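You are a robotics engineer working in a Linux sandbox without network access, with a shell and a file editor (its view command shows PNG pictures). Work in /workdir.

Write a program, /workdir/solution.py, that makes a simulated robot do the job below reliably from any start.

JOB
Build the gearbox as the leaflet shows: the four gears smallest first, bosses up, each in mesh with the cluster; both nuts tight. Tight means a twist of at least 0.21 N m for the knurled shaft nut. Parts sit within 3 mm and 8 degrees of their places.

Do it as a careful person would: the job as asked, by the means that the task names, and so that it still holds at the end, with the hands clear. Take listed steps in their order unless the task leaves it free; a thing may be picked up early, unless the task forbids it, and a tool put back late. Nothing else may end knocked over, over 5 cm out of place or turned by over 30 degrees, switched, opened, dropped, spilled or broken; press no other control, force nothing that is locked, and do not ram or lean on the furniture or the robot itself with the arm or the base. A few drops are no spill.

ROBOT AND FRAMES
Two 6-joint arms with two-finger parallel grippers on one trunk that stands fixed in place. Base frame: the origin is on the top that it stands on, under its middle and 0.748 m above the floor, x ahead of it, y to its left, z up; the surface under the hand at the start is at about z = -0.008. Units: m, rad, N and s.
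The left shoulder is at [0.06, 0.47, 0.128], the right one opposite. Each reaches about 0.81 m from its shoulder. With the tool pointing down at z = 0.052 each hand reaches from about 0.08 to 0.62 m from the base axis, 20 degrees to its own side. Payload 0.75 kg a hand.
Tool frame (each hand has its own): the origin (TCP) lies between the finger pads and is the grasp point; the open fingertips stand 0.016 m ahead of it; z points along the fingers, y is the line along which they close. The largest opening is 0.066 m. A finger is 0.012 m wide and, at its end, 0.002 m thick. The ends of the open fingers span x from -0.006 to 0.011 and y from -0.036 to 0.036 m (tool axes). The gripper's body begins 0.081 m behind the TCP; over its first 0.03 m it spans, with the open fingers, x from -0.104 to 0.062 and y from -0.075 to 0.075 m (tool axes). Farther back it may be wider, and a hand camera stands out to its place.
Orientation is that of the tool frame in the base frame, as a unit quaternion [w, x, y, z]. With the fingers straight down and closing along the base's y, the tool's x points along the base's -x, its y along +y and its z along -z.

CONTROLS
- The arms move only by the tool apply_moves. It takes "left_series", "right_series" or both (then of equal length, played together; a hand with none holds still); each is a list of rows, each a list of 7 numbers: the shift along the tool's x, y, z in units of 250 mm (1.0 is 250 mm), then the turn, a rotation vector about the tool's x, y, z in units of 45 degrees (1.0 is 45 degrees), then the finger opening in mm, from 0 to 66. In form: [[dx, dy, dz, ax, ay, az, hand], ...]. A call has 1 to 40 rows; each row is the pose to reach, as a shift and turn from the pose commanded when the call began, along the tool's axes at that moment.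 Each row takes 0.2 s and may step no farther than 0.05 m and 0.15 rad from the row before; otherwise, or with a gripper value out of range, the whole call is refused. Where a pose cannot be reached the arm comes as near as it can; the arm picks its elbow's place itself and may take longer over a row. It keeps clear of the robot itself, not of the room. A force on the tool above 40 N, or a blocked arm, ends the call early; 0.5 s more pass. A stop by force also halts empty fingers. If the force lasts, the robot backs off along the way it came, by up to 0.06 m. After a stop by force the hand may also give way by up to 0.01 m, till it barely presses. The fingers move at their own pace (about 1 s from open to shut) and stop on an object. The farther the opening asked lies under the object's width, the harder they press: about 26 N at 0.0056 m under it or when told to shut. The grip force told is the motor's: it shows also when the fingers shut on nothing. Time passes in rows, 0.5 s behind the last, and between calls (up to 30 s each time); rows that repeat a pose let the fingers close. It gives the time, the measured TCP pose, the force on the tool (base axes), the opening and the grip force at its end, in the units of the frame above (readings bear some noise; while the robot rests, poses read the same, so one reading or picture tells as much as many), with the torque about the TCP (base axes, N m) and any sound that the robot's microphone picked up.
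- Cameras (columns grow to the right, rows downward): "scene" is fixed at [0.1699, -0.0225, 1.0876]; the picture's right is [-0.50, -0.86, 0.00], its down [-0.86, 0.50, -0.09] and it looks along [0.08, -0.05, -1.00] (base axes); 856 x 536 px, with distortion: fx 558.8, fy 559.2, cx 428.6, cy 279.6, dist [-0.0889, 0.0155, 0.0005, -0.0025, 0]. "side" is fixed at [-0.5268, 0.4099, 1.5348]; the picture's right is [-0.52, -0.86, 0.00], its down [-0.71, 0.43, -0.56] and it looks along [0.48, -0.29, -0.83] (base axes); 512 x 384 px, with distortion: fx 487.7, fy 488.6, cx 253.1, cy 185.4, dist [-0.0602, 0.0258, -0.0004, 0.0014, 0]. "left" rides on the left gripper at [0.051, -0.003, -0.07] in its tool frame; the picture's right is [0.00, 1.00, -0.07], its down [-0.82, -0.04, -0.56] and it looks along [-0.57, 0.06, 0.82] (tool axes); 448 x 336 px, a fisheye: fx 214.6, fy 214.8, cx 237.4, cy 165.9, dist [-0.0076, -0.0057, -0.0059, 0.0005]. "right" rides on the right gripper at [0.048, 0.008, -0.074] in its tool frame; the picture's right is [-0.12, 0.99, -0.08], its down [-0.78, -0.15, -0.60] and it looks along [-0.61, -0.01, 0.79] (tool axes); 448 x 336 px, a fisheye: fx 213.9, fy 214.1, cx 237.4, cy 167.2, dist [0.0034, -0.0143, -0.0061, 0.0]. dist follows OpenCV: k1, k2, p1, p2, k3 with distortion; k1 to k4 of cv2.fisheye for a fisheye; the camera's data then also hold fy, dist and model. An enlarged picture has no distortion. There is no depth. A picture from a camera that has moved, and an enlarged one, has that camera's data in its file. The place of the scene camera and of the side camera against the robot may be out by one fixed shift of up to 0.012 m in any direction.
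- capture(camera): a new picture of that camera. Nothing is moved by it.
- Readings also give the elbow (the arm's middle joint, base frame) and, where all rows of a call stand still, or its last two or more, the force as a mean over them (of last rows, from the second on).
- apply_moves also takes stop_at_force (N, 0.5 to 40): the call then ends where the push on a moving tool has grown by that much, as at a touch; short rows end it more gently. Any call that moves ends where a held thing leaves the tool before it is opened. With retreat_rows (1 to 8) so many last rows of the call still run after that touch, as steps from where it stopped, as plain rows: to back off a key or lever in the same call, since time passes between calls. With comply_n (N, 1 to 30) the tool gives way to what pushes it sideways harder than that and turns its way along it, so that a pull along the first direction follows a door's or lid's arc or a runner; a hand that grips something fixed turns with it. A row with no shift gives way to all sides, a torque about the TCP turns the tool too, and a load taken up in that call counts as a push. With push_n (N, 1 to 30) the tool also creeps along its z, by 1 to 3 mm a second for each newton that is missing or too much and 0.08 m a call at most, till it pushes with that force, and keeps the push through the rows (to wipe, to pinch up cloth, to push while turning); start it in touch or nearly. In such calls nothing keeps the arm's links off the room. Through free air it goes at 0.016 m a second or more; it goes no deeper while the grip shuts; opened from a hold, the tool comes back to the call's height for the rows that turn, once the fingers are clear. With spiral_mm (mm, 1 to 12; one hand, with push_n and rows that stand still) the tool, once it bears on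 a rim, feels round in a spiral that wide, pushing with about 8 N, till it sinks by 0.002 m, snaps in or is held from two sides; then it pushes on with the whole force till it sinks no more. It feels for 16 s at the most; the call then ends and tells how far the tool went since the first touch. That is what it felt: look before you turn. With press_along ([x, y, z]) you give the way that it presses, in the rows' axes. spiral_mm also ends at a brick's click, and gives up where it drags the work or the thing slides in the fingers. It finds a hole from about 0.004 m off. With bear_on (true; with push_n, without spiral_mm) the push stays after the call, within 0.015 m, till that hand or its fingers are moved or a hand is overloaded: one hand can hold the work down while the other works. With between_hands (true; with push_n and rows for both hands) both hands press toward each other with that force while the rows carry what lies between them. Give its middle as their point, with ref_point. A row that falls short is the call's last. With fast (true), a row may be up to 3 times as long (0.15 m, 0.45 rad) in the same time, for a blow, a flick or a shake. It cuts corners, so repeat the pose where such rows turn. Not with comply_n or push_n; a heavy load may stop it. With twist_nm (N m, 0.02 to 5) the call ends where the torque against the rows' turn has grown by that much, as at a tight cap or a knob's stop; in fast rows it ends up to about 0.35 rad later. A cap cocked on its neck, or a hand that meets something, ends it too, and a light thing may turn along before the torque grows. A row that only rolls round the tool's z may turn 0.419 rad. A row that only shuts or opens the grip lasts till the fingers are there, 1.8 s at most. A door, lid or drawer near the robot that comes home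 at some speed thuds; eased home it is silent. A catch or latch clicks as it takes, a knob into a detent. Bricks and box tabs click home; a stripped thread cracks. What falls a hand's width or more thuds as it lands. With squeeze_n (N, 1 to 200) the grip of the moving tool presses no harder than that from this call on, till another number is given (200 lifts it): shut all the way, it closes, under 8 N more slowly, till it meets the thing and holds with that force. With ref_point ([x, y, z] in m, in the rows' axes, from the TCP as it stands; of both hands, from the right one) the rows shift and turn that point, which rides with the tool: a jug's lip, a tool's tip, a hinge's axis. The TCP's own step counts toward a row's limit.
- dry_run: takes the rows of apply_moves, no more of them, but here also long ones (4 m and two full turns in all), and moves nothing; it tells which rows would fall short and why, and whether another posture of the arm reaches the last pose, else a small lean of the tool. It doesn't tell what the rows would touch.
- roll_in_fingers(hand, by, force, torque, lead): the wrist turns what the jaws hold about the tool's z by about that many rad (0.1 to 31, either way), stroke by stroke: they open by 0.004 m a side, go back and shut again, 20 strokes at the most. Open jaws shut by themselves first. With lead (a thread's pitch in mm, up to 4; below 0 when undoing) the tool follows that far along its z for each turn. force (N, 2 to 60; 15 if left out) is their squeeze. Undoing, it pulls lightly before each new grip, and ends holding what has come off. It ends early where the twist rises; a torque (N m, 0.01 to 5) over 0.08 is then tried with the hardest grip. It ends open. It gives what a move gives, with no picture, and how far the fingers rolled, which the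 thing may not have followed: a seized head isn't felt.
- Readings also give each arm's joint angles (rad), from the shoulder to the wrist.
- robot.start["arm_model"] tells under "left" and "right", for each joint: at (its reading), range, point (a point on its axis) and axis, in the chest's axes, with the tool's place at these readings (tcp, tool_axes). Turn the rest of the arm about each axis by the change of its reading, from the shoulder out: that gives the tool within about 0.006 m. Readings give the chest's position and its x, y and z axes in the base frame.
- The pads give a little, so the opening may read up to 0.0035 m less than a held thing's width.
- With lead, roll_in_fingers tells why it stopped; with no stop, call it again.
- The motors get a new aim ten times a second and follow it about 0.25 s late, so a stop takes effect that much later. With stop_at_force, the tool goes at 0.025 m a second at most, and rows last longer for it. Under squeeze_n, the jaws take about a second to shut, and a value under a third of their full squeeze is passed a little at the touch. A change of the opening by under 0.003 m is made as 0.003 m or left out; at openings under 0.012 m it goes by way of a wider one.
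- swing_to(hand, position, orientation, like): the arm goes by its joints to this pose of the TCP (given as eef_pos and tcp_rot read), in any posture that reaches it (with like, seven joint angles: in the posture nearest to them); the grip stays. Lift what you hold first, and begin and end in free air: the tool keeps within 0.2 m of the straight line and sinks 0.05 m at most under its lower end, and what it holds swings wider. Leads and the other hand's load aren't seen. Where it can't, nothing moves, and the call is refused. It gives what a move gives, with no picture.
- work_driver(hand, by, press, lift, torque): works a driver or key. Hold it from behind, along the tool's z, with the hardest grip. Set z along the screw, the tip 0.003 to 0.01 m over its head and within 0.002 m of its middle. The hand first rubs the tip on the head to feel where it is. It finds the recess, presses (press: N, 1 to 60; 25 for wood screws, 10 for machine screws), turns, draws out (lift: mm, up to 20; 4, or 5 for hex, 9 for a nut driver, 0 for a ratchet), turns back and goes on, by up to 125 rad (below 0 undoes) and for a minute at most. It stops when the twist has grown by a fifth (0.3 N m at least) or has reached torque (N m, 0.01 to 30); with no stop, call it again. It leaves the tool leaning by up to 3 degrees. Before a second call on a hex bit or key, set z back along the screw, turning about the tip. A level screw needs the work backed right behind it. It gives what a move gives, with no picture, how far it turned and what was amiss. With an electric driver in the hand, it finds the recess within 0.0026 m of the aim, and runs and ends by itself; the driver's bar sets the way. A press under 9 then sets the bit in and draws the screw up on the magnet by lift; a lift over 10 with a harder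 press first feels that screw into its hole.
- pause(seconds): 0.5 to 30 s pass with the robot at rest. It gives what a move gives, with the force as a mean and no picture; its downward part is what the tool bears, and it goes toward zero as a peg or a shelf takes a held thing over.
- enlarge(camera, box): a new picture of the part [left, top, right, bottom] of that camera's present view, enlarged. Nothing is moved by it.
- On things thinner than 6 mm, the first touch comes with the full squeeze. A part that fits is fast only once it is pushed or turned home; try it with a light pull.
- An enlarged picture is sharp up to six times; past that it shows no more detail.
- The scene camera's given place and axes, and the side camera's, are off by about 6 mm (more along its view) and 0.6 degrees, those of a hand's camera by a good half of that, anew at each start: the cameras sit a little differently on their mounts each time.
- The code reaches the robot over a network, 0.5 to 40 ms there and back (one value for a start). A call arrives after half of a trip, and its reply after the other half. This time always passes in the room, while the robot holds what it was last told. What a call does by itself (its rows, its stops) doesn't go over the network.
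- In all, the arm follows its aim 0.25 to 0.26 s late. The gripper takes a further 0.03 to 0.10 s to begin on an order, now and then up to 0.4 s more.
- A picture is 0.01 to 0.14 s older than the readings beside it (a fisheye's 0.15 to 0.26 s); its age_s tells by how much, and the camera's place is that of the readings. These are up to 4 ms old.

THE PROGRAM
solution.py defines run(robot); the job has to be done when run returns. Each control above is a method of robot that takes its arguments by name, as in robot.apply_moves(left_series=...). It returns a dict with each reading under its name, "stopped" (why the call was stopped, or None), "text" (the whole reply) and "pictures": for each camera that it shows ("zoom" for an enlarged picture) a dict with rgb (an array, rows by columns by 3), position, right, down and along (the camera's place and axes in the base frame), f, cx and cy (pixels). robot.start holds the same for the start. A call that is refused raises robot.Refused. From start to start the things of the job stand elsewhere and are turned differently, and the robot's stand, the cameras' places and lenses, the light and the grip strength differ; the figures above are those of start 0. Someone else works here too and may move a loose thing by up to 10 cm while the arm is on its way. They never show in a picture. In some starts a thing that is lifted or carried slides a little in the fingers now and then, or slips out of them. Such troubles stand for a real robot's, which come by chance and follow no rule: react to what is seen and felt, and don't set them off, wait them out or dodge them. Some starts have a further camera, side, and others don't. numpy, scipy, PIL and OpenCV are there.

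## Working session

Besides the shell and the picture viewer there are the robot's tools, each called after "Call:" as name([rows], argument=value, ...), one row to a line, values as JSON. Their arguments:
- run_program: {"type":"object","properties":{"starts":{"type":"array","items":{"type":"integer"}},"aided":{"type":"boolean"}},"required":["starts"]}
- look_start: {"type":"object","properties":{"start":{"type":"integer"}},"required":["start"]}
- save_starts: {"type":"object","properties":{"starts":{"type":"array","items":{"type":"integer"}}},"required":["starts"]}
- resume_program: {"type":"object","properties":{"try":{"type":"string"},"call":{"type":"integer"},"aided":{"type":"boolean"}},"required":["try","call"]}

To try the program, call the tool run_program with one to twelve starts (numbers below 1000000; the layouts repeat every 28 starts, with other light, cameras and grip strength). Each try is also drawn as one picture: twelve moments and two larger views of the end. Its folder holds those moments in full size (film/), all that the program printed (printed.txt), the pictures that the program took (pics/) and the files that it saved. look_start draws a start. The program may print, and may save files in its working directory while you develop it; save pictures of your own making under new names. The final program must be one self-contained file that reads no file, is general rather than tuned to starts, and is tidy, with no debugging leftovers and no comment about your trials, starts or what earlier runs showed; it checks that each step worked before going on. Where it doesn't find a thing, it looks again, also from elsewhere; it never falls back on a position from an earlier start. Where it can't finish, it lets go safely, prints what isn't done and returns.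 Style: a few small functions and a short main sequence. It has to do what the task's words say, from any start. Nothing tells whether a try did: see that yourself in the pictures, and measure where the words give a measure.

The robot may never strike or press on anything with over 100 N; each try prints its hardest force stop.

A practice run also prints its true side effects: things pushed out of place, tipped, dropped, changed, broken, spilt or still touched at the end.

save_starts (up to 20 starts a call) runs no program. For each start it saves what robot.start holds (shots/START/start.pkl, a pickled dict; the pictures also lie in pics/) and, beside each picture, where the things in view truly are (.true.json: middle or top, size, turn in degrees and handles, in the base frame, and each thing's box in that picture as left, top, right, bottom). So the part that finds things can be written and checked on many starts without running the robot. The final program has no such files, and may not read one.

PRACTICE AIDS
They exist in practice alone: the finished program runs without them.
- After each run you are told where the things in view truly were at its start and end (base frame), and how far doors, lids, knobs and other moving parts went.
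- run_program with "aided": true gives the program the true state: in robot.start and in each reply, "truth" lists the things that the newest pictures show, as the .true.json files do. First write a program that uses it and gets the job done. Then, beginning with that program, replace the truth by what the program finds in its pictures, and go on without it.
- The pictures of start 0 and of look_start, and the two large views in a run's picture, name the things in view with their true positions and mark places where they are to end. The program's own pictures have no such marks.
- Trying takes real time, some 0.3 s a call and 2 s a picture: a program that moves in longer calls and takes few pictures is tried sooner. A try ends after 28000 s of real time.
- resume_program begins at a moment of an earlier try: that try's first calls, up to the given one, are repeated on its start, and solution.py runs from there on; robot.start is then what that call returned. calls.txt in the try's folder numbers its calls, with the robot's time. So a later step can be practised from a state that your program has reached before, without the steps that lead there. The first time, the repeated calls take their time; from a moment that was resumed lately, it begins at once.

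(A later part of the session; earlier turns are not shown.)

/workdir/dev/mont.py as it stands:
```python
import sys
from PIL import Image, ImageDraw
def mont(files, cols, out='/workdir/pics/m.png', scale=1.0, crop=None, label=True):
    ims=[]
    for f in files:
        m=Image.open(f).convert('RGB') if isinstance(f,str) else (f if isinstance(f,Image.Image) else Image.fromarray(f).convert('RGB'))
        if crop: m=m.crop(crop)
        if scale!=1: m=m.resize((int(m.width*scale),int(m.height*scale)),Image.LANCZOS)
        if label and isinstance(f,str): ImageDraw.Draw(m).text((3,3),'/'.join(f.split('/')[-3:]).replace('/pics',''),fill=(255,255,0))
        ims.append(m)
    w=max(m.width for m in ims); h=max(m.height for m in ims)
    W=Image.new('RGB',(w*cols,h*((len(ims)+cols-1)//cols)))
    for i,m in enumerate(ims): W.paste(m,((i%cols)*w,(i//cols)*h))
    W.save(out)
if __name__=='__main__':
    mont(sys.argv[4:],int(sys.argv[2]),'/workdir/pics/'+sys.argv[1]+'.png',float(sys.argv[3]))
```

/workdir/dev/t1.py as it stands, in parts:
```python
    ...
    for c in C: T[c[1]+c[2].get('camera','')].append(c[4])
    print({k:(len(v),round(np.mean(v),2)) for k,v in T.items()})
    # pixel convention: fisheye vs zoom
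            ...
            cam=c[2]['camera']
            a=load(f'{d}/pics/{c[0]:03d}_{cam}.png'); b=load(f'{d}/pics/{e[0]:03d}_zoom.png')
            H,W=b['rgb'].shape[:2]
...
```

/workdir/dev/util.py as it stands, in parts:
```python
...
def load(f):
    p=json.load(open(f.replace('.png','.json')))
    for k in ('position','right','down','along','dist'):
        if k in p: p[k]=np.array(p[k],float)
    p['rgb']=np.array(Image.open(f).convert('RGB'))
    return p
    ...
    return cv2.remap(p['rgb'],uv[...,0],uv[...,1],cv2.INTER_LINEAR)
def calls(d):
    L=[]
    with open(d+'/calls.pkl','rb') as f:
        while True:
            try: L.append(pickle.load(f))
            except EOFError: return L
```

```bash
cd /workdir/dev; python3 - <<'EOF'
s=open('util.py').read()
s=s[:s.index('def calls')]+'''def calls(d):
    L=[]
    with open(d+'/calls.pkl','rb') as f:
        while True:
            try: L.append(pickle.load(f))
            except Exception: break
    F=sorted([f for f in glob.glob(d+'/pics/*.png') if not f.split('/')[-1].startswith('000_')],key=lambda f:int(f.split('/')[-1].split('_')[0]))
    P=[c for c in L if c[1] in('capture','enlarge') and 'refused' not in c[3]]
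    if len(F)!=len(P): print('pics',len(F),len(P))
    for c,f in zip(P[::-1],F[::-1]) if len(F)>len(P) else zip(P,F): c[3]['file']=f
    return L
'''
open('util.py','w').write(s)
s=open('t1.py').read()
s=s.replace("a=load(f'{d}/pics/{c[0]:03d}_{cam}.png'); b=load(f'{d}/pics/{e[0]:03d}_zoom.png')","a=load(c[3]['file']); b=load(e[3]['file'])").replace("    print({k","    #print({k")
open('t1.py','w').write(s)
EOF
python3 t1.py
```

```text
0.0 7794.665880680084
[[ 3.2300e-01 -1.2230e+00  1.0080e+00  9.8400e-01  1.0900e+00 -3.0100e-01
   1.0080e+00  9.8400e-01  1.3632e+03]
 [ 3.4000e-02 -2.4000e-01  9.9600e-01  9.9000e-01 -1.3400e-01 -4.2600e-01
   9.9700e-01  9.9000e-01  1.0450e+02]
 [ 4.1000e-02 -2.3400e-01  9.9600e-01  9.9000e-01 -1.2700e-01 -4.1300e-01
   9.9600e-01  9.9000e-01  1.0450e+02]
 [ 4.6000e-02 -2.8200e-01  9.9600e-01  9.8800e-01 -1.2200e-01 -4.6600e-01
   9.9600e-01  9.8800e-01  1.0450e+02]]
0.0 7788.498454093933
[[-1.1310e+00 -8.6400e-01  1.0020e+00  9.9700e-01 -2.5300e-01 -3.1000e-02
   1.0020e+00  9.9700e-01  1.8208e+03]
 [-3.4000e-02 -2.6600e-01  9.9800e-01  9.9100e-01 -1.6400e-01 -3.9400e-01
   9.9800e-01  9.9100e-01  1.0450e+02]
 [-5.0000e-02 -2.3000e-01  9.9900e-01  9.9200e-01 -1.7600e-01 -3.5900e-01
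   9.9900e-01  9.9300e-01  1.0450e+02]
 [-4.2000e-02 -2.4800e-01  9.9800e-01  9.9100e-01 -1.7600e-01 -3.7800e-01
   9.9800e-01  9.9200e-01  1.0450e+02]]
0.0 7786.510945320129
[[-6.6800e-01 -3.6600e-01  1.0080e+00  1.0070e+00  1.8800e-01  4.6900e-01
   1.0080e+00  1.0060e+00  1.6956e+03]
 [-1.0000e-03 -3.7000e-02  1.0000e+00  1.0000e+00 -1.4200e-01 -1.8300e-01
   1.0010e+00  1.0010e+00  1.0450e+02]
 [-1.5000e-02 -2.0000e-02  1.0000e+00  1.0000e+00 -1.5400e-01 -1.6600e-01
   1.0010e+00  1.0010e+00  1.0450e+02]
 [-1.0000e-03 -1.9000e-02  1.0000e+00  1.0010e+00 -1.4000e-01 -1.6500e-01
   1.0010e+00  1.0010e+00  1.0450e+02]]
```

View /workdir/pics/m.png

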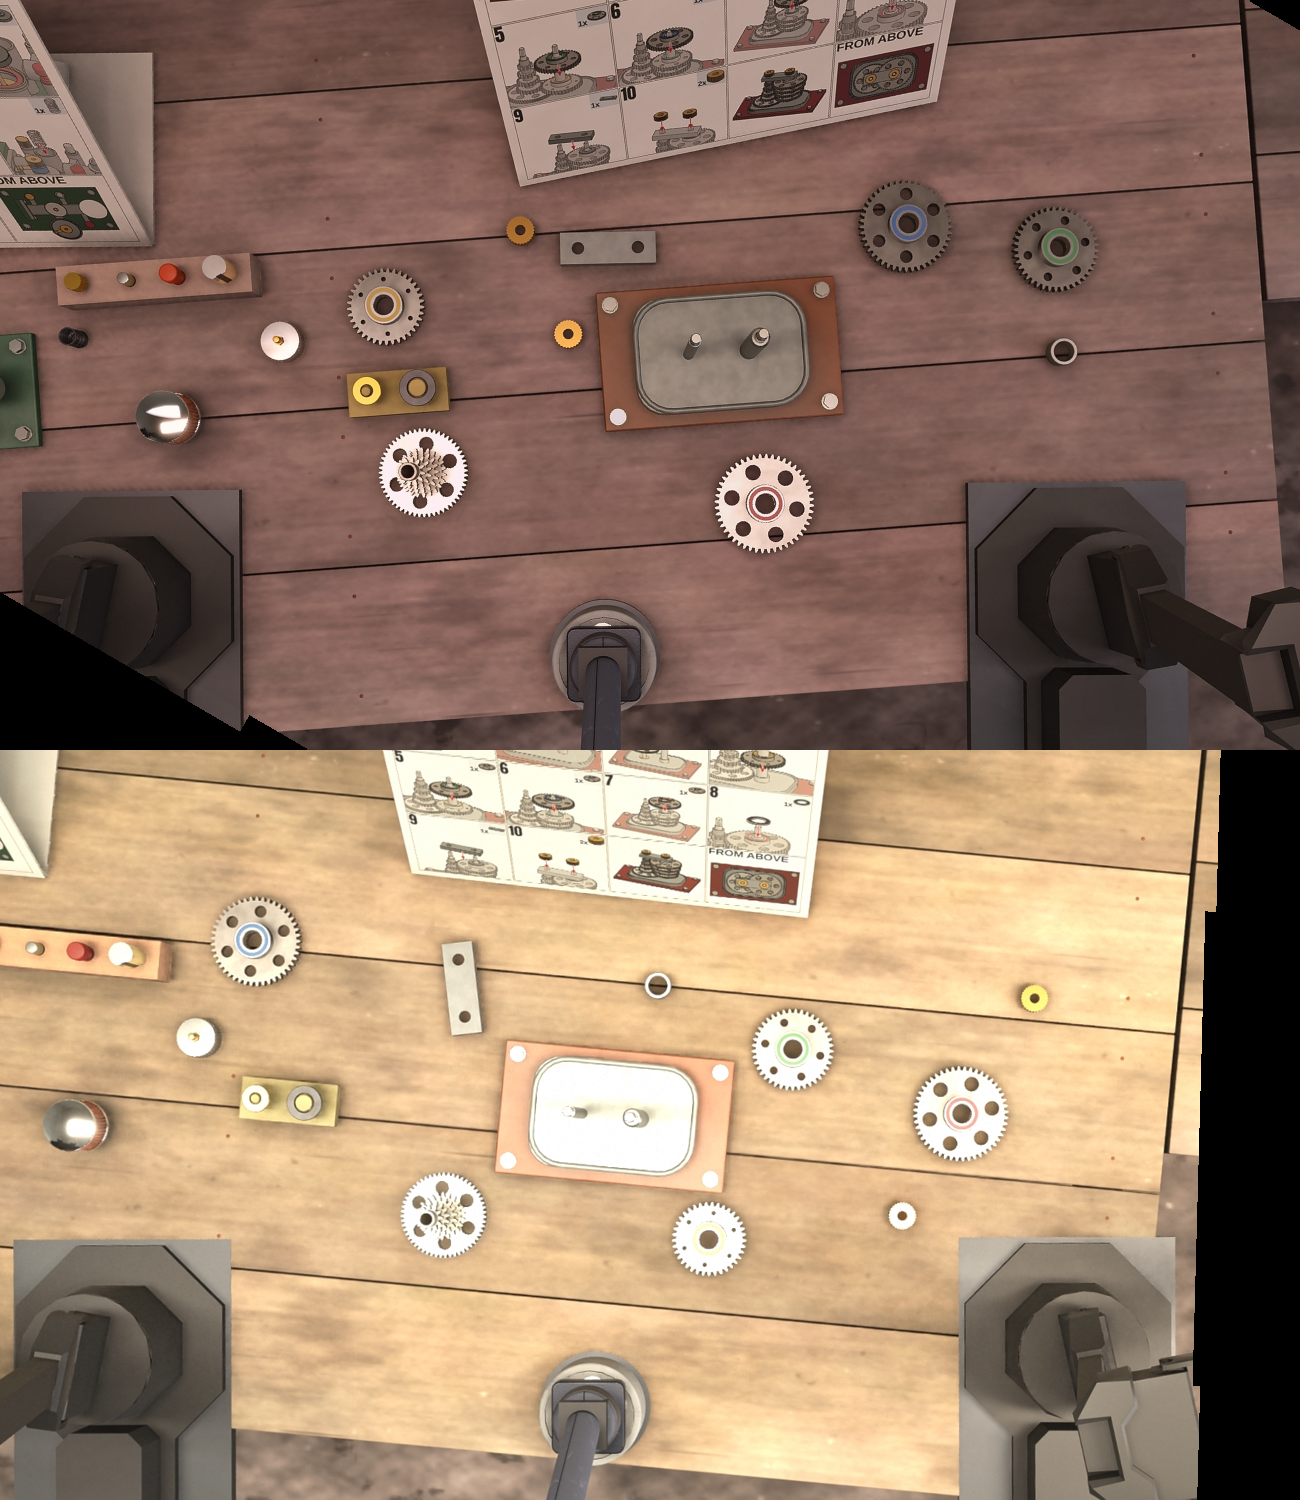

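```bash
cd /workdir/dev; cat > reg0.py <<'EOF'
import numpy as np, cv2
from scipy.spatial.transform import Rotation as Rot
from scipy.optimize import least_squares
from util import load, calls, mont
np.set_printoptions(precision=2, suppress=True, linewidth=200)
def frame(R=np.eye(3), p=(0,0,0)):
    T=np.eye(4); T[:3,:3]=R; T[:3,3]=p; return T
def twist(v): return frame(Rot.from_rotvec(v[3:6]).as_matrix(), v[:3])
def untwist(T): return np.r_[T[:3,3], Rot.from_matrix(T[:3,:3]).as_rotvec()]
inv=np.linalg.inv
class View:
    def __init__(s, p):
        s.rgb=p['rgb']; s.f=np.array([p['f'],p.get('fy',p['f'])]); s.c=np.array([p['cx'],p['cy']])
        s.dist=p.get('dist'); s.model=p.get('model')
        s.pose=frame(Rot.from_matrix(np.c_[p['right'],p['down'],p['along']]).as_matrix(),p['position'])
        s.grey=np.log(s.rgb.astype(np.float32).mean(2)+10)
    def project(s,P,pose=None):
        T=s.pose if pose is None else pose
        d=(P-T[:3,3])@T[:3,:3]
        if s.model=='fisheye':
            r=np.hypot(d[...,0],d[...,1])+1e-12; th=np.arctan2(r,d[...,2])
            xy=d[...,:2]*(th*np.polyval([*s.dist[::-1],1],np.minimum(th*th,2))/r)[...,None]
        else: xy=d[...,:2]/np.maximum(d[...,2:],1e-6)
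        return xy*s.f+s.c
def remap(im,uv): 
    uv=np.clip(uv,-1e4,1e4).astype(np.float32); return cv2.remap(im,uv[...,0],uv[...,1],cv2.INTER_LINEAR)
def grain(g,ok,s=1.0):
    ok=ok.astype(np.float32)
    b=lambda x,k: cv2.GaussianBlur(x*ok,(0,0),k)/(cv2.GaussianBlur(ok,(0,0),k)+1e-6)
    return np.tanh((b(g,s)-b(g,5*s))/0.06)*ok
class Bench:
    RES=0.001
    def __init__(s,tiles,z):
        X,Y=np.meshgrid(np.arange(-0.12,0.72,s.RES),np.arange(-0.8,0.7,s.RES),indexing='ij')
        s.P=np.stack([X,Y,np.full_like(X,z)],-1)
        acc=0;n=0
        for v in tiles:
            uv=v.project(s.P); h,w=v.grey.shape
            wt=np.clip(np.minimum(np.minimum(uv[...,0],w-1-uv[...,0]),np.minimum(uv[...,1],h-1-uv[...,1])),0,40)
            acc=acc+remap(v.rgb.astype(np.float32),uv)*wt[...,None]; n=n+wt
        s.rgb=(acc/(n[...,None]+1e-9)).astype(np.float32); s.ok=n>0
        s.ok&=~((X<0.18)&(abs(abs(Y)-0.47)<0.125))
        s.grey=np.log(s.rgb.mean(2)+10)
    def match(s,v,pose,k,reach,N=24):
        c=pose[:3,3]; h=c[2]-s.P[0,0,2]; rad=2.2*h
        i0,j0=[max(0,int((c[a]-rad-s.P[0,0,a])/s.RES)) for a in (0,1)]; n=int(2*rad/s.RES)
        sl=(slice(i0,i0+n,k),slice(j0,j0+n,k))
        P=s.P[sl]; uv=v.project(P,pose)
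        lit=v.grey>np.percentile(v.grey,80)-0.8
        lit=cv2.erode(cv2.morphologyEx(lit.astype(np.uint8),cv2.MORPH_CLOSE,np.ones((7,7))),np.ones((5,5)))
        ok=(remap(lit.astype(np.float32),uv)>0.99)&s.ok[sl]&(np.linalg.norm(P[...,:2]-c[:2],axis=-1)<rad)
        A=grain(cv2.GaussianBlur(s.grey,(0,0),0.5*k)[sl],ok); B=grain(remap(cv2.GaussianBlur(v.grey,(0,0),0.4*k),uv),ok)
        out=[]
        Ap=np.pad(A,reach)
        for i in range(0,ok.shape[0]-N,N*2//3):
            for j in range(0,ok.shape[1]-N,N*2//3):
                if not ok[i:i+N,j:j+N].all(): continue
                m=cv2.matchTemplate(Ap[i:i+N+2*reach,j:j+N+2*reach],B[i:i+N,j:j+N],cv2.TM_CCOEFF_NORMED)
                a,b=np.unravel_index(m.argmax(),m.shape)
                if m[a,b]<0.6 or min(a,b)==0 or max(a,b)==2*reach: continue
                q=m[a-1:a+2,b-1:b+2].astype(float)
                g=np.array([q[2,1]-q[0,1],q[1,2]-q[1,0]])/2; x=(q[2,2]+q[0,0]-q[0,2]-q[2,0])/4
                H=-np.array([[q[2,1]+q[0,1]-2*q[1,1],x],[x,q[1,2]+q[1,0]-2*q[1,1]]])
                e,V=np.linalg.eigh(H); e=np.maximum(e,1e-4)
                d=np.clip(V.T@g/e,-1,1)@V.T+[a-reach,b-reach]
                sig=np.sqrt((1.01-q[1,1])/e/30+0.05**2)*k*s.RES
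                mid=(P[i,j]+P[i+N-1,j+N-1])/2
                out.append((v.project(mid,pose),(mid-c)@pose[:3,:3],mid+np.r_[d*k*s.RES,0],V.T/sig[:,None],q[1,1]))
        s.dbg=(A,B)
        return [np.array(x) for x in zip(*out)]
    def resid(s,pose,M):
        d=M[1]@pose[:3,:3].T; c=pose[:3,3]
        hit=c+d*((M[2][:,2]-c[2])/d[:,2])[:,None]
        return np.einsum('nij,nj->ni',M[3],(hit-M[2])[:,:2])
    def locate(s,v,pose,steps=((3,14),(2,4),(1,3),(1,2))):
        for k,reach in steps:
            M=s.match(v,pose,k,reach)
            if len(M)==0 or len(M[0])<6: return pose,None,0
            for sc in (reach*3,reach,3,2,2):
                r=s.resid(pose,M); w=1/(1+(r**2).sum(1)/sc**2)
                J=np.stack([(s.resid(pose@twist(e*1e-5),M)-r)/1e-5 for e in np.eye(6)],-1)*w[:,None,None]
                J=J.reshape(-1,6); I=J.T@J+np.diag([1/0.02**2]*3+[1/0.1**2]*3)
                pose=pose@twist(-np.linalg.solve(I,J.T@(r*w[:,None]).ravel()))
        good=(s.resid(pose,M)**2).sum(1)<9
        s.cov=inv(I)
        return pose,[m[good] for m in M],len(good)
if __name__=='__main__':
    import pickle,time
    for st in (0,2,5):
        C=calls(f'/workdir/runs/007_start{st}')
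        z=[t for t in C[0][3]['truth'] if t['name']=='spacer collar'][0]['foot_top_z'][0]
        B=Bench([View(load(c[3]['file'])) for c in C if c[1]=='enlarge' and c[2]['camera']=='scene'],z)
        out=[];corr={'left':np.eye(4),'right':np.eye(4)}
        for c in C:
            if c[1] in('apply_moves','swing_to'): last=c[3]
            if c[1] in('capture','enlarge') and c[2]['camera']!='scene':
                h=c[2]['camera']; v=View(load(c[3]['file'])); t=time.time()
                res=[B.locate(v,v.pose@corr[h])]
                if res[0][1] is None or len(res[0][1][0])<60: res.append(B.locate(v,v.pose,((3,18),(3,10),(2,4),(1,3),(1,2))))
                T,M,n=max(res,key=lambda r:0 if r[1] is None else len(r[1][0]))
                if M is None: print('fail'); continue
                if len(M[0])>60: corr[h]=inv(v.pose)@T
                if st==2 and len(out)%2==0 or len(M[0])<60: print(st,h,c[1],len(M[0]),n,(T[:3,3]-v.pose[:3,3])*1e3,np.degrees(untwist(T@inv(v.pose))[3:]),np.sqrt(np.diag(B.cov))[:3]*1e3,round(time.time()-t,1))
                out.append(dict(h=h,kind=c[1],read=last,pic=c[3]['pictures'],T=T,T0=v.pose,M=M,file=c[3]['file']))
        pickle.dump((C[0][3],out),open(f'reg_{st}.pkl','wb'))
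EOF
python3 reg0.py
```

```text
2 right capture 414 461 [ 10.46 -13.01   4.27] [0.19 1.78 2.45] [0.06 0.05 0.02] 0.5
2 right capture 345 458 [ 11.15 -12.37   4.14] [-0.2   1.21  2.89] [0.04 0.07 0.04] 0.6
2 right capture 429 561 [ 13.37 -12.36   4.4 ] [-0.86  1.9   2.92] [0.07 0.05 0.03] 0.7
2 right capture 525 602 [ 13.7  -13.25   4.92] [-0.73  1.7   3.05] [0.05 0.06 0.03] 0.8
2 right capture 404 496 [ 11.8  -12.58   4.31] [-0.69  1.98  2.71] [0.06 0.05 0.03] 0.7
2 right capture 451 529 [ 12.21 -11.74   4.35] [-0.34  2.17  2.76] [0.06 0.06 0.03] 0.7
2 right capture 392 469 [ 13.53 -12.41   3.45] [-1.07  1.33  3.24] [0.07 0.06 0.04] 0.6
2 right capture 383 521 [ 12.63 -11.98   5.18] [0.82 2.04 2.55] [0.04 0.06 0.03] 0.6
2 right capture 151 217 [ 12.91 -12.66   3.51] [-0.67  1.45  2.68] [0.11 0.2  0.16] 0.6
2 right capture 396 450 [ 10.61 -14.2    4.02] [-0.93  1.78  2.26] [0.06 0.05 0.03] 0.6
2 right capture 295 362 [ 13.41 -12.75   4.09] [-0.92  1.57  2.79] [0.07 0.06 0.04] 0.6
2 right capture 480 607 [ 12.54 -12.19   5.89] [0.68 2.13 2.59] [0.04 0.06 0.03] 0.7
2 right capture 331 428 [ 13.06 -12.44   4.49] [-0.75  2.    2.65] [0.05 0.05 0.03] 0.7
2 right capture 381 458 [ 13.28 -13.98   5.6 ] [-0.46  2.    2.61] [0.04 0.06 0.03] 0.6
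2 right capture 352 462 [ 13.7  -12.28   4.64] [-0.67  2.01  2.72] [0.05 0.05 0.03] 0.6
2 right capture 351 449 [ 13.62 -12.09   4.5 ] [-0.63  1.99  2.76] [0.06 0.06 0.03] 0.6
2 right capture 358 470 [ 13.44 -12.58   4.58] [-0.62  1.99  2.76] [0.05 0.05 0.03] 0.6
2 right capture 372 470 [ 13.53 -12.36   4.6 ] [-0.66  2.    2.75] [0.05 0.05 0.03] 0.7
2 right capture 338 452 [ 13.82 -12.14   4.63] [-0.63  2.01  2.73] [0.05 0.06 0.03] 0.6
2 right capture 359 470 [ 13.59 -12.18   4.61] [-0.67  1.97  2.75] [0.05 0.05 0.03] 0.6
2 right capture 339 463 [ 13.72 -12.5    4.7 ] [-0.66  1.98  2.77] [0.05 0.06 0.03] 0.7
2 right capture 333 456 [ 13.83 -12.27   4.59] [-0.64  1.98  2.74] [0.05 0.06 0.03] 0.7
2 right capture 340 434 [ 13.55 -12.27   4.28] [-0.64  2.06  2.72] [0.05 0.06 0.03] 0.6
2 right capture 381 483 [ 13.58 -11.99   4.64] [-0.63  2.09  2.74] [0.05 0.05 0.03] 0.6
2 right capture 340 438 [ 13.6  -12.16   4.51] [-0.65  2.03  2.74] [0.05 0.05 0.03] 0.6
2 right capture 336 430 [ 13.87 -12.34   4.5 ] [-0.66  2.06  2.74] [0.05 0.06 0.03] 0.6
2 right capture 319 388 [ 13.69 -12.3    4.19] [-0.64  2.07  2.73] [0.06 0.06 0.03] 0.6
2 right capture 336 435 [ 13.82 -11.83   4.82] [-0.66  2.06  2.73] [0.06 0.06 0.03] 0.6
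2 right capture 352 448 [ 13.61 -12.29   4.4 ] [-0.63  2.04  2.72] [0.05 0.05 0.03] 0.6
2 left capture 292 329 [ 9.73 -4.9   4.57] [ 1.1   2.28 -0.03] [0.15 0.16 0.06] 0.5
2 left capture 310 385 [13.49 -2.18  5.59] [ 2.1   1.01 -0.13] [0.1  0.09 0.05] 0.7
2 left capture 265 327 [12.04 -1.67  4.67] [2.06 1.27 0.09] [0.11 0.14 0.08] 0.7
2 left capture 249 281 [ 7.85 -6.12  3.71] [ 0.62  2.33 -0.1 ] [0.17 0.18 0.08] 0.5
2 left capture 310 350 [ 9.02 -3.62  3.08] [ 0.87  2.15 -0.3 ] [0.1  0.12 0.05] 0.5
2 left capture 114 186 [15.14 -6.44  5.01] [ 2.74  2.24 -0.46] [0.14 0.16 0.11] 1.3
2 left capture 273 318 [12.31 -2.26  4.78] [ 1.74  1.55 -0.3 ] [0.07 0.08 0.05] 0.7
2 left capture 418 482 [11.99 -2.27  6.45] [ 1.72  1.51 -0.19] [0.07 0.11 0.04] 0.7
2 left capture 388 429 [ 9.03 -3.62  3.19] [ 0.76  2.08 -0.61] [0.09 0.09 0.05] 0.6
2 left capture 260 305 [13.2  -2.53  4.07] [ 1.81  1.38 -0.1 ] [0.1  0.11 0.05] 0.7
2 left capture 349 384 [10.1  -5.2   4.52] [ 0.67  2.2  -0.14] [0.1  0.11 0.04] 0.5
2 left capture 298 365 [12.73 -2.04  5.08] [ 2.09  1.01 -0.07] [0.09 0.08 0.05] 0.7
2 left capture 400 454 [11.78 -2.39  5.6 ] [ 1.8   1.5  -0.12] [0.06 0.07 0.04] 0.8
2 left capture 366 422 [13.28 -2.02  4.48] [ 1.76  1.19 -0.06] [0.08 0.11 0.05] 0.7
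5 left capture 38 97 [-7.02 -6.07  1.65] [ 2.73  1.62 -0.44] [0.6  0.56 0.16] 1.1
```

```bash
cd /workdir/dev; cat > t2.py <<'EOF'
from reg0 import *
import pickle
IDX=[0,1,3,4,5,6]
def fk(m,q,frames=False):
    T=np.eye(4); F=[]
    for i,a in zip(IDX,q):
        ax=np.array(m['axis'][i]); ax/=np.linalg.norm(ax); p=np.array(m['point'][i])
        F.append((T[:3,:3]@p+T[:3,3],T[:3,:3]@ax))
        R=Rot.from_rotvec(ax*(a-m['at'][i])).as_matrix()
        T=T@frame(R,p-R@p)
    T=T@frame(Rot.from_matrix(np.array(m['tool_axes']).T).as_matrix(),m['tcp'])
    return (T,F) if frames else T
def rd(r,h):
    q=r[h+'_tcp_rot']; return frame(Rot.from_quat([*q[1:],q[0]]).as_matrix(),r[h+'_eef_pos'])
def grav(m,q):
    T,F=fk(m,q,True)
    masses=[(0.8,(F[1][0]+F[2][0])/2,1),(0.7,(F[2][0]+F[4][0])/2,2),(0.7,F[4][0]*0.55+T[:3,3]*0.45,4),(0.1,(T@[-0.07,0,-0.1,1])[:3],5)]
    return np.array([sum(ms*np.cross(c-p,[0,0,-9.81])@a for ms,c,k in masses if k>=j) for j,(p,a) in enumerate(F)])
for st in (0,2,5):
    S,O=pickle.load(open(f'reg_{st}.pkl','rb'))
    for h in ('right','left'):
        m=S['arm_model'][h]; D=[o for o in O if o['h']==h and o['kind']=='capture' and len(o['M'][0])>100]
        chest=frame(np.eye(3),[0,0,0.128])
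        Q=[np.array(o['read'][h+'_joint angles'])[IDX] for o in D]
        e=np.array([untwist(inv(rd(o['read'],h))@chest@fk(m,q)) for o,q in zip(D,Q)])*1e3
        cams=np.array([untwist(inv(rd(o['read'],h))@o['T0']) for o in D])
        if st==0: print(st,h,'fk vs read',e.mean(0),e.std(0),'cam std',cams.std(0)*1e3)
        cam=twist(cams.mean(0))
        Q=[np.round(q/0.001534)*0.001534 if 0 else q for q in Q]
        G=[grav(m,q) for q in Q]
        def pred(x,o,q,g):
            T=twist(x[:6])@chest@fk(m,q+x[12:18]+x[18:24]*g)@inv(chest@fk(m,q))@o['T0']@twist(x[6:12])
            T[:3,3]*=1+x[24]
            return T
        def f(x,sig):
            return np.r_[np.concatenate([untwist(inv(o['T'])@pred(x,o,q,g))/np.array([.3e-3]*3+[1e-3]*3) for o,q,g in zip(D,Q,G)]),x/sig]
        for name,sig in (('rigid',[.02]*6+[.1]*6+[1e-7]*12+[.01]),('off',[.02]*6+[.004]*3+[.006]*3+[.05]*6+[1e-7]*6+[.01]),('off+g',[.02]*6+[.004]*3+[.006]*3+[.05]*6+[.02]*6+[.01])):
            r=least_squares(f,np.zeros(25),args=(np.array(sig),),x_scale=sig,max_nfev=8)
            e=r.fun[:-25].reshape(-1,6)*[.3,.3,.3,.057,.057,.057]
            print(st,h,name,'res',e.std(0))
        x=r.x; print('   world',x[:3]*1e3,np.degrees(x[3:6]),'cam',x[6:9]*1e3,np.degrees(x[9:12]),'off',np.degrees(x[12:18]),'g',np.degrees(x[18:24]),'scale',x[24].round(4))
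    Z=[(a,b) for a,b in zip(O,O[1:]) if b['kind']=='enlarge']
    e=np.array([untwist(inv(a['T'])@b['T']) for a,b in Z])*[1e3,1e3,1e3,57,57,57]
    print('zoom vs fisheye',e.mean(0),e.std(0),[len(b['M'][0]) for a,b in Z][:3])
EOF
python3 t2.py; python3 -c "
from util import *
C=calls('/workdir/runs/007_start0')
F=[c[3]['file'] for c in C if 'file' in c[3] and c[2]['camera']=='right']
C=calls('/workdir/runs/007_start5')
G=[c[3]['file'] for c in C if 'file' in c[3] and c[2]['camera']=='right']
mont(F[-2:]+G[-2:],4); print(open(F[-1].replace('png','json')).read())"
```

```text
0 right fk vs read [ 0.   -0.1   0.12 -0.17  0.07  0.02] [0.25 0.3  0.28 0.91 1.1  1.32] cam std [0.17 0.15 0.18 1.13 0.98 0.85]
0 right rigid res [1.01 1.18 0.59 0.17 0.18 0.12]
0 right off res [1.01 1.06 0.57 0.15 0.12 0.1 ]
0 right off+g res [0.99 1.05 0.55 0.13 0.12 0.11]
   world [ 2.12 -3.16 -7.74] [ 0.05 -0.14  0.15] cam [2.56 6.3  1.53] [-0.59 -0.12 -0.17] off [ 0.63 -0.33 -0.97  0.16  0.91  1.34] g [ 0.    0.04  0.22  0.18 -0.72 -0.08] scale 0.0081
0 left fk vs read [ 0.03 -0.11 -0.03  0.46  0.09 -0.01] [0.27 0.17 0.26 1.11 1.15 1.  ] cam std [0.15 0.17 0.14 1.07 1.25 0.8 ]
0 left rigid res [0.59 1.84 0.96 0.27 0.25 0.17]
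0 left off res [0.51 1.29 0.43 0.23 0.07 0.08]
0 left off+g res [0.51 1.28 0.43 0.23 0.07 0.08]
   world [-10.06  -2.47   0.01] [-0.13  0.28  0.31] cam [ 0.82 -0.72  0.8 ] [-0.19 -0.24 -0.18] off [-0.28  0.17 -1.52  0.19 -0.45 -3.45] g [-0.    0.02  0.21 -0.31 -0.24  0.34] scale -0.0021
zoom vs fisheye [-0.27 -0.03 -0.13  0.03 -0.    0.01] [0.16 0.2  0.09 0.04 0.01 0.03] [270, 258, 261]
2 right rigid res [0.53 0.86 0.61 0.38 0.32 0.33]
2 right off res [0.25 0.29 0.3  0.05 0.04 0.06]
2 right off+g res [0.24 0.27 0.28 0.05 0.04 0.06]
   world [ 11.83 -10.37   1.3 ] [ 0.1  -0.26  0.2 ] cam [ 1.14  2.6  -0.89] [0.03 0.25 0.11] off [-0.5   0.35 -1.26  1.26  1.44 -3.03] g [ 0.    0.    0.36  0.12 -0.33  0.  ] scale 0.0054
2 left rigid res [0.91 2.3  1.53 0.4  0.43 0.31]
2 left off res [0.53 0.98 0.74 0.24 0.12 0.1 ]
2 left off+g res [0.57 0.96 0.65 0.21 0.09 0.11]
   world [10.93 -9.08  4.61] [-0.02  0.41 -0.3 ] cam [-0.31 -1.44  1.63] [ 0.06 -0.01  0.01] off [-0.19 -0.9   0.7  -0.15  2.21 -0.02] g [ 0.    0.08 -0.13  0.43  1.17  0.59] scale 0.0051
zoom vs fisheye [ 0.01 -0.15 -0.21  0.01 -0.03 -0.  ] [0.07 0.08 0.06 0.01 0.01 0.01] [390, 382, 383]
5 right rigid res [0.23 0.25 0.23 0.08 0.07 0.06]
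5 right off res [0.19 0.16 0.17 0.03 0.03 0.04]
5 right off+g res [0.18 0.16 0.17 0.02 0.03 0.04]
   world [-4.19  5.51 -1.94] [-0.04 -0.41 -0.04] cam [ 2.24  0.68 -0.12] [ 0.47 -0.19 -0.18] off [ 0.31  0.32 -0.   -0.33 -0.04 -1.95] g [ 0.    0.01 -0.02 -0.03 -0.15 -0.03] scale 0.0027
5 left rigid res [0.82 1.73 2.09 0.62 0.38 0.31]
5 left off res [0.19 0.23 0.21 0.06 0.06 0.07]
5 left off+g res [0.18 0.22 0.2  0.06 0.06 0.06]
   world [-4.01  7.23  0.15] [-0.1  -0.32  0.25] cam [ 0.21  2.63 -3.84] [-0.13 -0.17 -0.09] off [-0.76  0.46  0.51  2.63  0.1  -1.9 ] g [ 0.   -0.01 -0.16 -0.4  -0.05  0.34] scale 0.0021
zoom vs fisheye [-0.27 -0.24 -0.14 -0.01  0.01  0.01] [0.04 0.07 0.03 0.01 0.   0.01] [581, 577, 574]
{"position": [0.2527, -0.1152, 0.2375], "right": [-0.7957, 0.6005, 0.0793], "down": [0.5303, 0.6272, 0.5704], "along": [0.2928, 0.496, -0.8175], "f": 104.5, "cx": 223.8, "cy": 223.8, "age_s": 0.216}
```

View /workdir/pics/m.png

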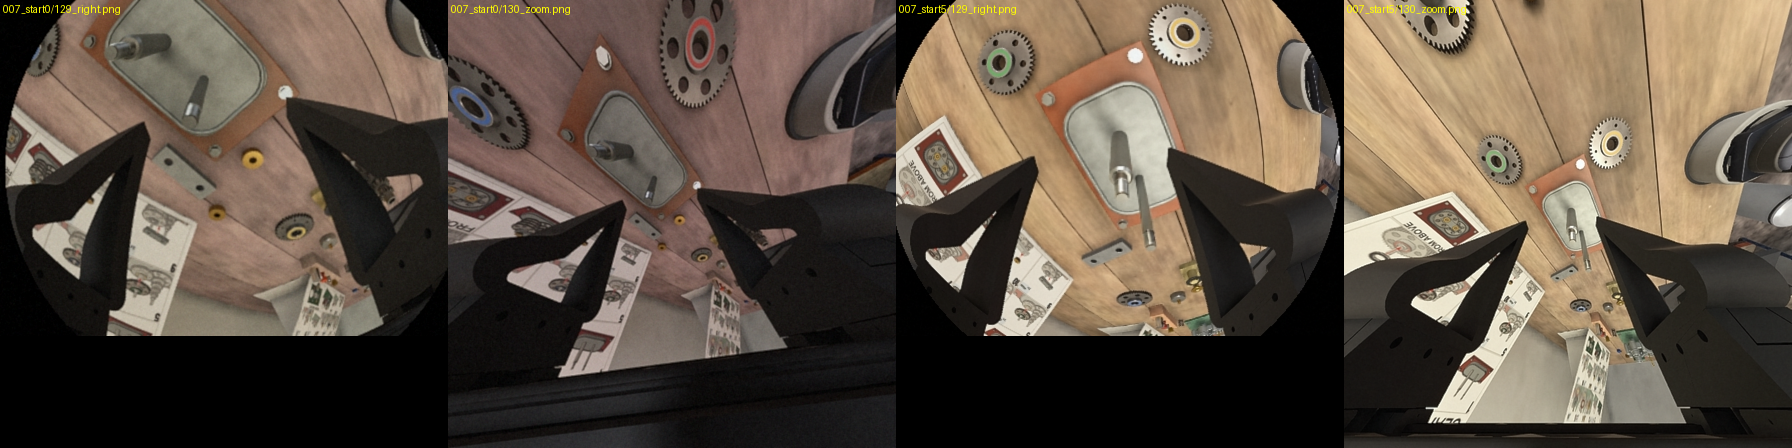

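```bash
cd /workdir/dev; sed -n '1,/^for st in/p' t2.py | head -n -1 > kin0.py; cat > t3.py <<'EOF'
from kin0 import *
def ik(m,T,q):
    for _ in range(10):
        T0=fk(m,q); e=untwist(inv(T0)@T)
        J=np.stack([untwist(inv(T0)@fk(m,q+d*1e-5))/1e-5 for d in np.eye(6)],1)
        q=q+np.linalg.solve(J,e)
    return q
chest=frame(np.eye(3),[0,0,0.128])
for st in (0,2,5):
    S,O=pickle.load(open(f'reg_{st}.pkl','rb'))
    C=calls(f'/workdir/runs/007_start{st}')
    cmd={};info={}
    for c in C:
        if c[1]=='swing_to':
            q=c[2]['orientation']; cmd[c[2]['hand']]=frame(Rot.from_quat([*q[1:],q[0]]).as_matrix(),c[2]['position'])
        if c[1]=='apply_moves':
            h=list(c[2])[0].split('_')[0]; row=np.array(c[2][h+'_series'][-1][:6])*([.25]*3+[np.pi/4]*3)
            info[c[3]['clock']]=(cmd[h]@twist(row),cmd[h]@twist(row*0.85)); cmd[h]=cmd[h]@twist(row)
    for h in ('right','left'):
        m=S['arm_model'][h]; D=[o for o in O if o['h']==h and o['kind']=='capture' and len(o['M'][0])>100]
        Q=np.array([np.array(o['read'][h+'_joint angles'])[IDX] for o in D])
        QC=np.array([ik(m,inv(chest)@info[o['read']['clock']][0],q) for o,q in zip(D,Q)])
        QP=np.array([ik(m,inv(chest)@info[o['read']['clock']][1],q) for o,q in zip(D,Q)])
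        SG=np.tanh((QC-QP)/0.0005)
        G=np.array([grav(m,q) for q in Q])
        def pred(x,o,q,g,sg):
            T=twist(x[:6])@chest@fk(m,q+x[12:18]+x[18:24]*g+x[25:31]*sg)@inv(chest@fk(m,q))@o['T0']@twist(x[6:12])
            T[:3,3]*=1+x[24]
            return T
        def f(x,sig):
            return np.r_[np.concatenate([untwist(inv(o['T'])@pred(x,o,q,g,sg))/np.array([.3e-3]*3+[1e-3]*3) for o,q,g,sg in list(zip(D,Q,G,SG))[:28]]),x/sig]
        sig=[.02]*6+[.004]*3+[.006]*3+[.05]*6+[.005]*6+[.01]+[.01]*6
        r=least_squares(f,np.zeros(31),args=(np.array(sig),),x_scale=sig,max_nfev=8)
        e=r.fun[:-31].reshape(-1,6)*[.3,.3,.3,.057,.057,.057]
        x=r.x; print(st,h,'res',e.std(0),'world',x[:3]*1e3,np.degrees(x[3:6]),'cam',x[6:9]*1e3,np.degrees(x[9:12]),'\n   off',np.degrees(x[12:18]),'g',np.degrees(x[18:24]),'play',np.degrees(x[25:]),'scale',x[24].round(4))
        out=[]
        for j in range(6):
            k=np.where(abs(QC-QP)[:28,j]>0.01)[0]
            if len(k)<5: continue
            A=np.c_[SG[k,j],G[k,j]]; b=(Q-QC)[k,j]; c=np.linalg.lstsq(A,b,rcond=1e-3)[0]
            out.append(f'j{j}: fr {c[0]*1e3:.1f} g {c[1]*1e3:.1f} ({G[k,j].mean():.1f}) sd {(A@c-b).std()*1e3:.1f}')
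        print('  ',' | '.join(out))
        if h=='right' and st==0:
            for o,q,g,qc in list(zip(D,Q,G,QC))[28:]:
                T0=pred(x,o,q,g,0*q); J=np.stack([untwist(inv(T0)@pred(x+np.eye(31)[12+j]*1e-5,o,q,g,0*q))/1e-5 for j in range(6)],1)
                print((qc-QC[28])*1e3,(q-qc)*1e3,np.linalg.solve(J,untwist(inv(T0)@o['T']))*1e3)
EOF
python3 t3.py
```

```text
0 right res [1.18 1.16 0.63 0.14 0.15 0.13] world [  2.53  -2.06 -11.73] [-0.   -0.2   0.16] cam [2.76 7.12 0.77] [-0.52 -0.13 -0.18] 
   off [ 0.65 -0.6  -0.16  0.24  1.21  1.37] g [-0.    0.04 -0.02 -0.23 -0.83  0.01] play [-0.02 -0.02 -0.09 -0.05 -0.14  0.01] scale 0.0117
   j0: fr -0.8 g 0.0 (0.0) sd 5.9 | j1: fr -15.5 g 3.7 (4.3) sd 6.8 | j2: fr -8.1 g 1.2 (3.5) sd 5.8 | j3: fr -2.5 g 17.3 (-0.0) sd 2.3 | j4: fr -4.9 g 14.4 (0.1) sd 6.4 | j5: fr -5.1 g 0.0 (0.0) sd 7.0
[0. 0. 0. 0. 0. 0.] [ 3.69  8.68  5.92 -2.94  5.9  -4.32] [ 0.02 -3.82  6.25  0.06 -5.29  1.31]
[ -9.67   9.03 -13.54  -0.01   4.51  -9.67] [ 4.36  6.65  9.46 -2.93  1.39  2.35] [ 0.51 -3.57  6.77 -0.33 -5.95  1.58]
[-19.23  18.28 -27.48  -0.01   9.19 -19.23] [ 1.92  6.4   9.4  -2.92 -1.3   0.91] [-0.04 -3.52  7.16  0.24 -5.73  1.28]
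[ -9.67   9.03 -13.54  -0.01   4.51  -9.67] [-3.64 15.65 -4.54 -2.93  3.39 -6.65] [-0.38 -3.38  6.69  0.42 -5.9   0.53]
[-0. -0.  0. -0.  0. -0.] [-5.31 24.68 -6.08 -2.94  5.9  -7.32] [ 0.26 -3.72  7.44  0.29 -6.46  1.4 ]
[  5.43  15.94 -23.94   0.     8.     5.43] [-3.74  8.74  9.87 -2.94 -0.11 -5.75] [-0.53 -4.76  8.5   0.38 -7.06  0.12]
[ 10.76  32.14 -48.5    0.01  16.36  10.76] [-3.07  8.54  6.42 -2.95  0.54 -6.08] [ 0.46 -3.45  6.37 -0.16 -5.52  1.23]
[  5.43  15.94 -23.94   0.     8.     5.43] [ 2.26 24.74 -6.13 -2.94  4.89 -0.75] [ 0.33 -3.98  7.04  0.22 -5.55  1.45]
[ 0.  0. -0. -0.  0.  0.] [ 1.69 40.68 -7.08 -2.94  5.9   0.68] [ 0.08 -5.2   8.95  0.65 -7.34  0.96]
[ -0.    -1.54 -47.72   0.    49.26   0.  ] [ 1.69 42.22  1.64 -2.94  5.64 -0.32] [-0.1  -5.02  9.13  0.47 -7.36  0.96]
[ 0. -0.  0. -0.  0.  0.] [  0.69  40.68 -18.08  -2.94  12.9   -0.32] [-0.75 -5.24  9.27  0.79 -6.99  0.16]
[  0.03  -0.     0.    -0.06  -0.   -69.78] [ -1.34  40.68 -13.08   2.12  11.9   -0.54] [-0.85 -3.97  6.73  1.44 -5.14 -0.01]
[   0.05   -0.01    0.01   -0.11   -0.01 -139.57] [-1.36 40.69 -4.09  0.17  0.91 -0.75] [-0.3  -3.27  4.37  0.53 -2.81  1.36]
[  0.03  -0.     0.    -0.06  -0.   -69.78] [-3.34 40.68 -2.08  0.12  0.9  -7.54] [ 0.26 -4.59  8.42  0.35 -6.51  1.2 ]
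[0. 0. 0. 0. 0. 0.] [-3.31 40.68  2.92  0.06 -2.1  -9.32] [ 0.28 -4.91  8.93  0.03 -6.92  1.35]
0 left res [0.56 1.25 0.41 0.23 0.07 0.08] world [-10.16  -2.79  -0.14] [-0.14  0.26  0.31] cam [ 0.86 -0.69  0.78] [-0.18 -0.25 -0.18] 
   off [-0.28  0.15 -1.18  0.2  -0.46 -3.45] g [-0.    0.02  0.12 -0.41 -0.2   0.02] play [-0.02 -0.04 -0.04 -0.05 -0.01 -0.03] scale -0.0014
   j0: fr -2.2 g 0.0 (0.0) sd 4.0 | j1: fr -16.2 g 3.3 (4.5) sd 7.7 | j2: fr -7.3 g 2.4 (3.5) sd 5.9 | j3: fr -2.0 g 15.7 (-0.0) sd 1.6 | j4: fr -3.4 g 3.0 (0.1) sd 2.9 | j5: fr -3.0 g 0.0 (0.0) sd 4.1
2 right res [0.26 0.28 0.33 0.06 0.04 0.06] world [ 11.98 -10.45   0.71] [ 0.06 -0.27  0.21] cam [ 1.11  2.52 -0.85] [0.04 0.26 0.12] 
   off [-0.49  0.3  -1.08  1.29  1.5  -3.  ] g [ 0.    0.    0.3   0.04 -0.34 -0.01] play [-0.01  0.   -0.    0.   -0.02 -0.02] scale 0.0057
   j0: fr -3.1 g 0.0 (0.0) sd 5.4 | j1: fr -18.0 g 3.8 (4.3) sd 6.0 | j2: fr -9.4 g 1.2 (3.5) sd 7.8 | j3: fr -3.8 g -2.1 (-0.0) sd 2.8 | j4: fr -3.4 g 5.2 (0.1) sd 4.7 | j5: fr -1.7 g 0.0 (0.0) sd 5.2
2 left res [0.56 0.96 0.63 0.21 0.09 0.1 ] world [10.7  -9.35  4.24] [-0.03  0.41 -0.29] cam [-0.26 -1.36  1.39] [ 0.1  -0.02  0.02] 
   off [-0.21 -0.89  0.43 -0.16  2.24 -0.05] g [-0.    0.08 -0.06  0.1   0.88  0.02] play [-0.01 -0.03 -0.03 -0.03 -0.   -0.05] scale 0.0055
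   j0: fr -2.8 g 0.0 (0.0) sd 5.0 | j1: fr -14.7 g 2.9 (4.5) sd 3.6 | j2: fr -6.6 g 2.3 (3.5) sd 4.3 | j3: fr -1.9 g 2.8 (-0.0) sd 2.9 | j4: fr -2.6 g 9.5 (0.1) sd 3.7 | j5: fr -4.2 g 0.0 (0.0) sd 5.4
5 right res [0.18 0.14 0.15 0.03 0.03 0.04] world [-4.16  5.48 -1.82] [-0.05 -0.43 -0.04] cam [2.2  0.56 0.  ] [ 0.47 -0.2  -0.17] 
   off [ 0.31  0.35  0.04 -0.31 -0.04 -1.97] g [ 0.    0.01 -0.03  0.02 -0.17 -0.  ] play [-0.02 -0.02 -0.02  0.   -0.01 -0.02] scale 0.0029
   j0: fr -1.7 g 0.0 (0.0) sd 8.4 | j1: fr -12.8 g 3.5 (4.3) sd 7.2 | j2: fr -5.9 g 1.5 (3.5) sd 10.8 | j3: fr -2.4 g 50.6 (-0.0) sd 3.5 | j4: fr -2.8 g 8.0 (0.1) sd 6.8 | j5: fr -3.0 g 0.0 (0.0) sd 9.9
5 left res [0.2  0.19 0.2  0.06 0.05 0.05] world [-4.12  7.01 -0.1 ] [-0.1  -0.33  0.26] cam [ 0.26  2.73 -3.84] [-0.14 -0.17 -0.08] 
   off [-0.77  0.45  0.57  2.64  0.12 -1.89] g [ 0.   -0.01 -0.18 -0.26 -0.08  0.02] play [-0.02 -0.02 -0.03 -0.01 -0.02 -0.03] scale 0.0027
   j0: fr -2.5 g 0.0 (0.0) sd 4.0 | j1: fr -17.5 g 3.7 (4.6) sd 4.7 | j2: fr -7.2 g 0.9 (3.5) sd 7.3 | j3: fr -2.4 g 3.1 (-0.0) sd 2.5 | j4: fr -3.8 g 31.6 (0.1) sd 4.1 | j5: fr -5.1 g 0.0 (0.0) sd 4.5
```

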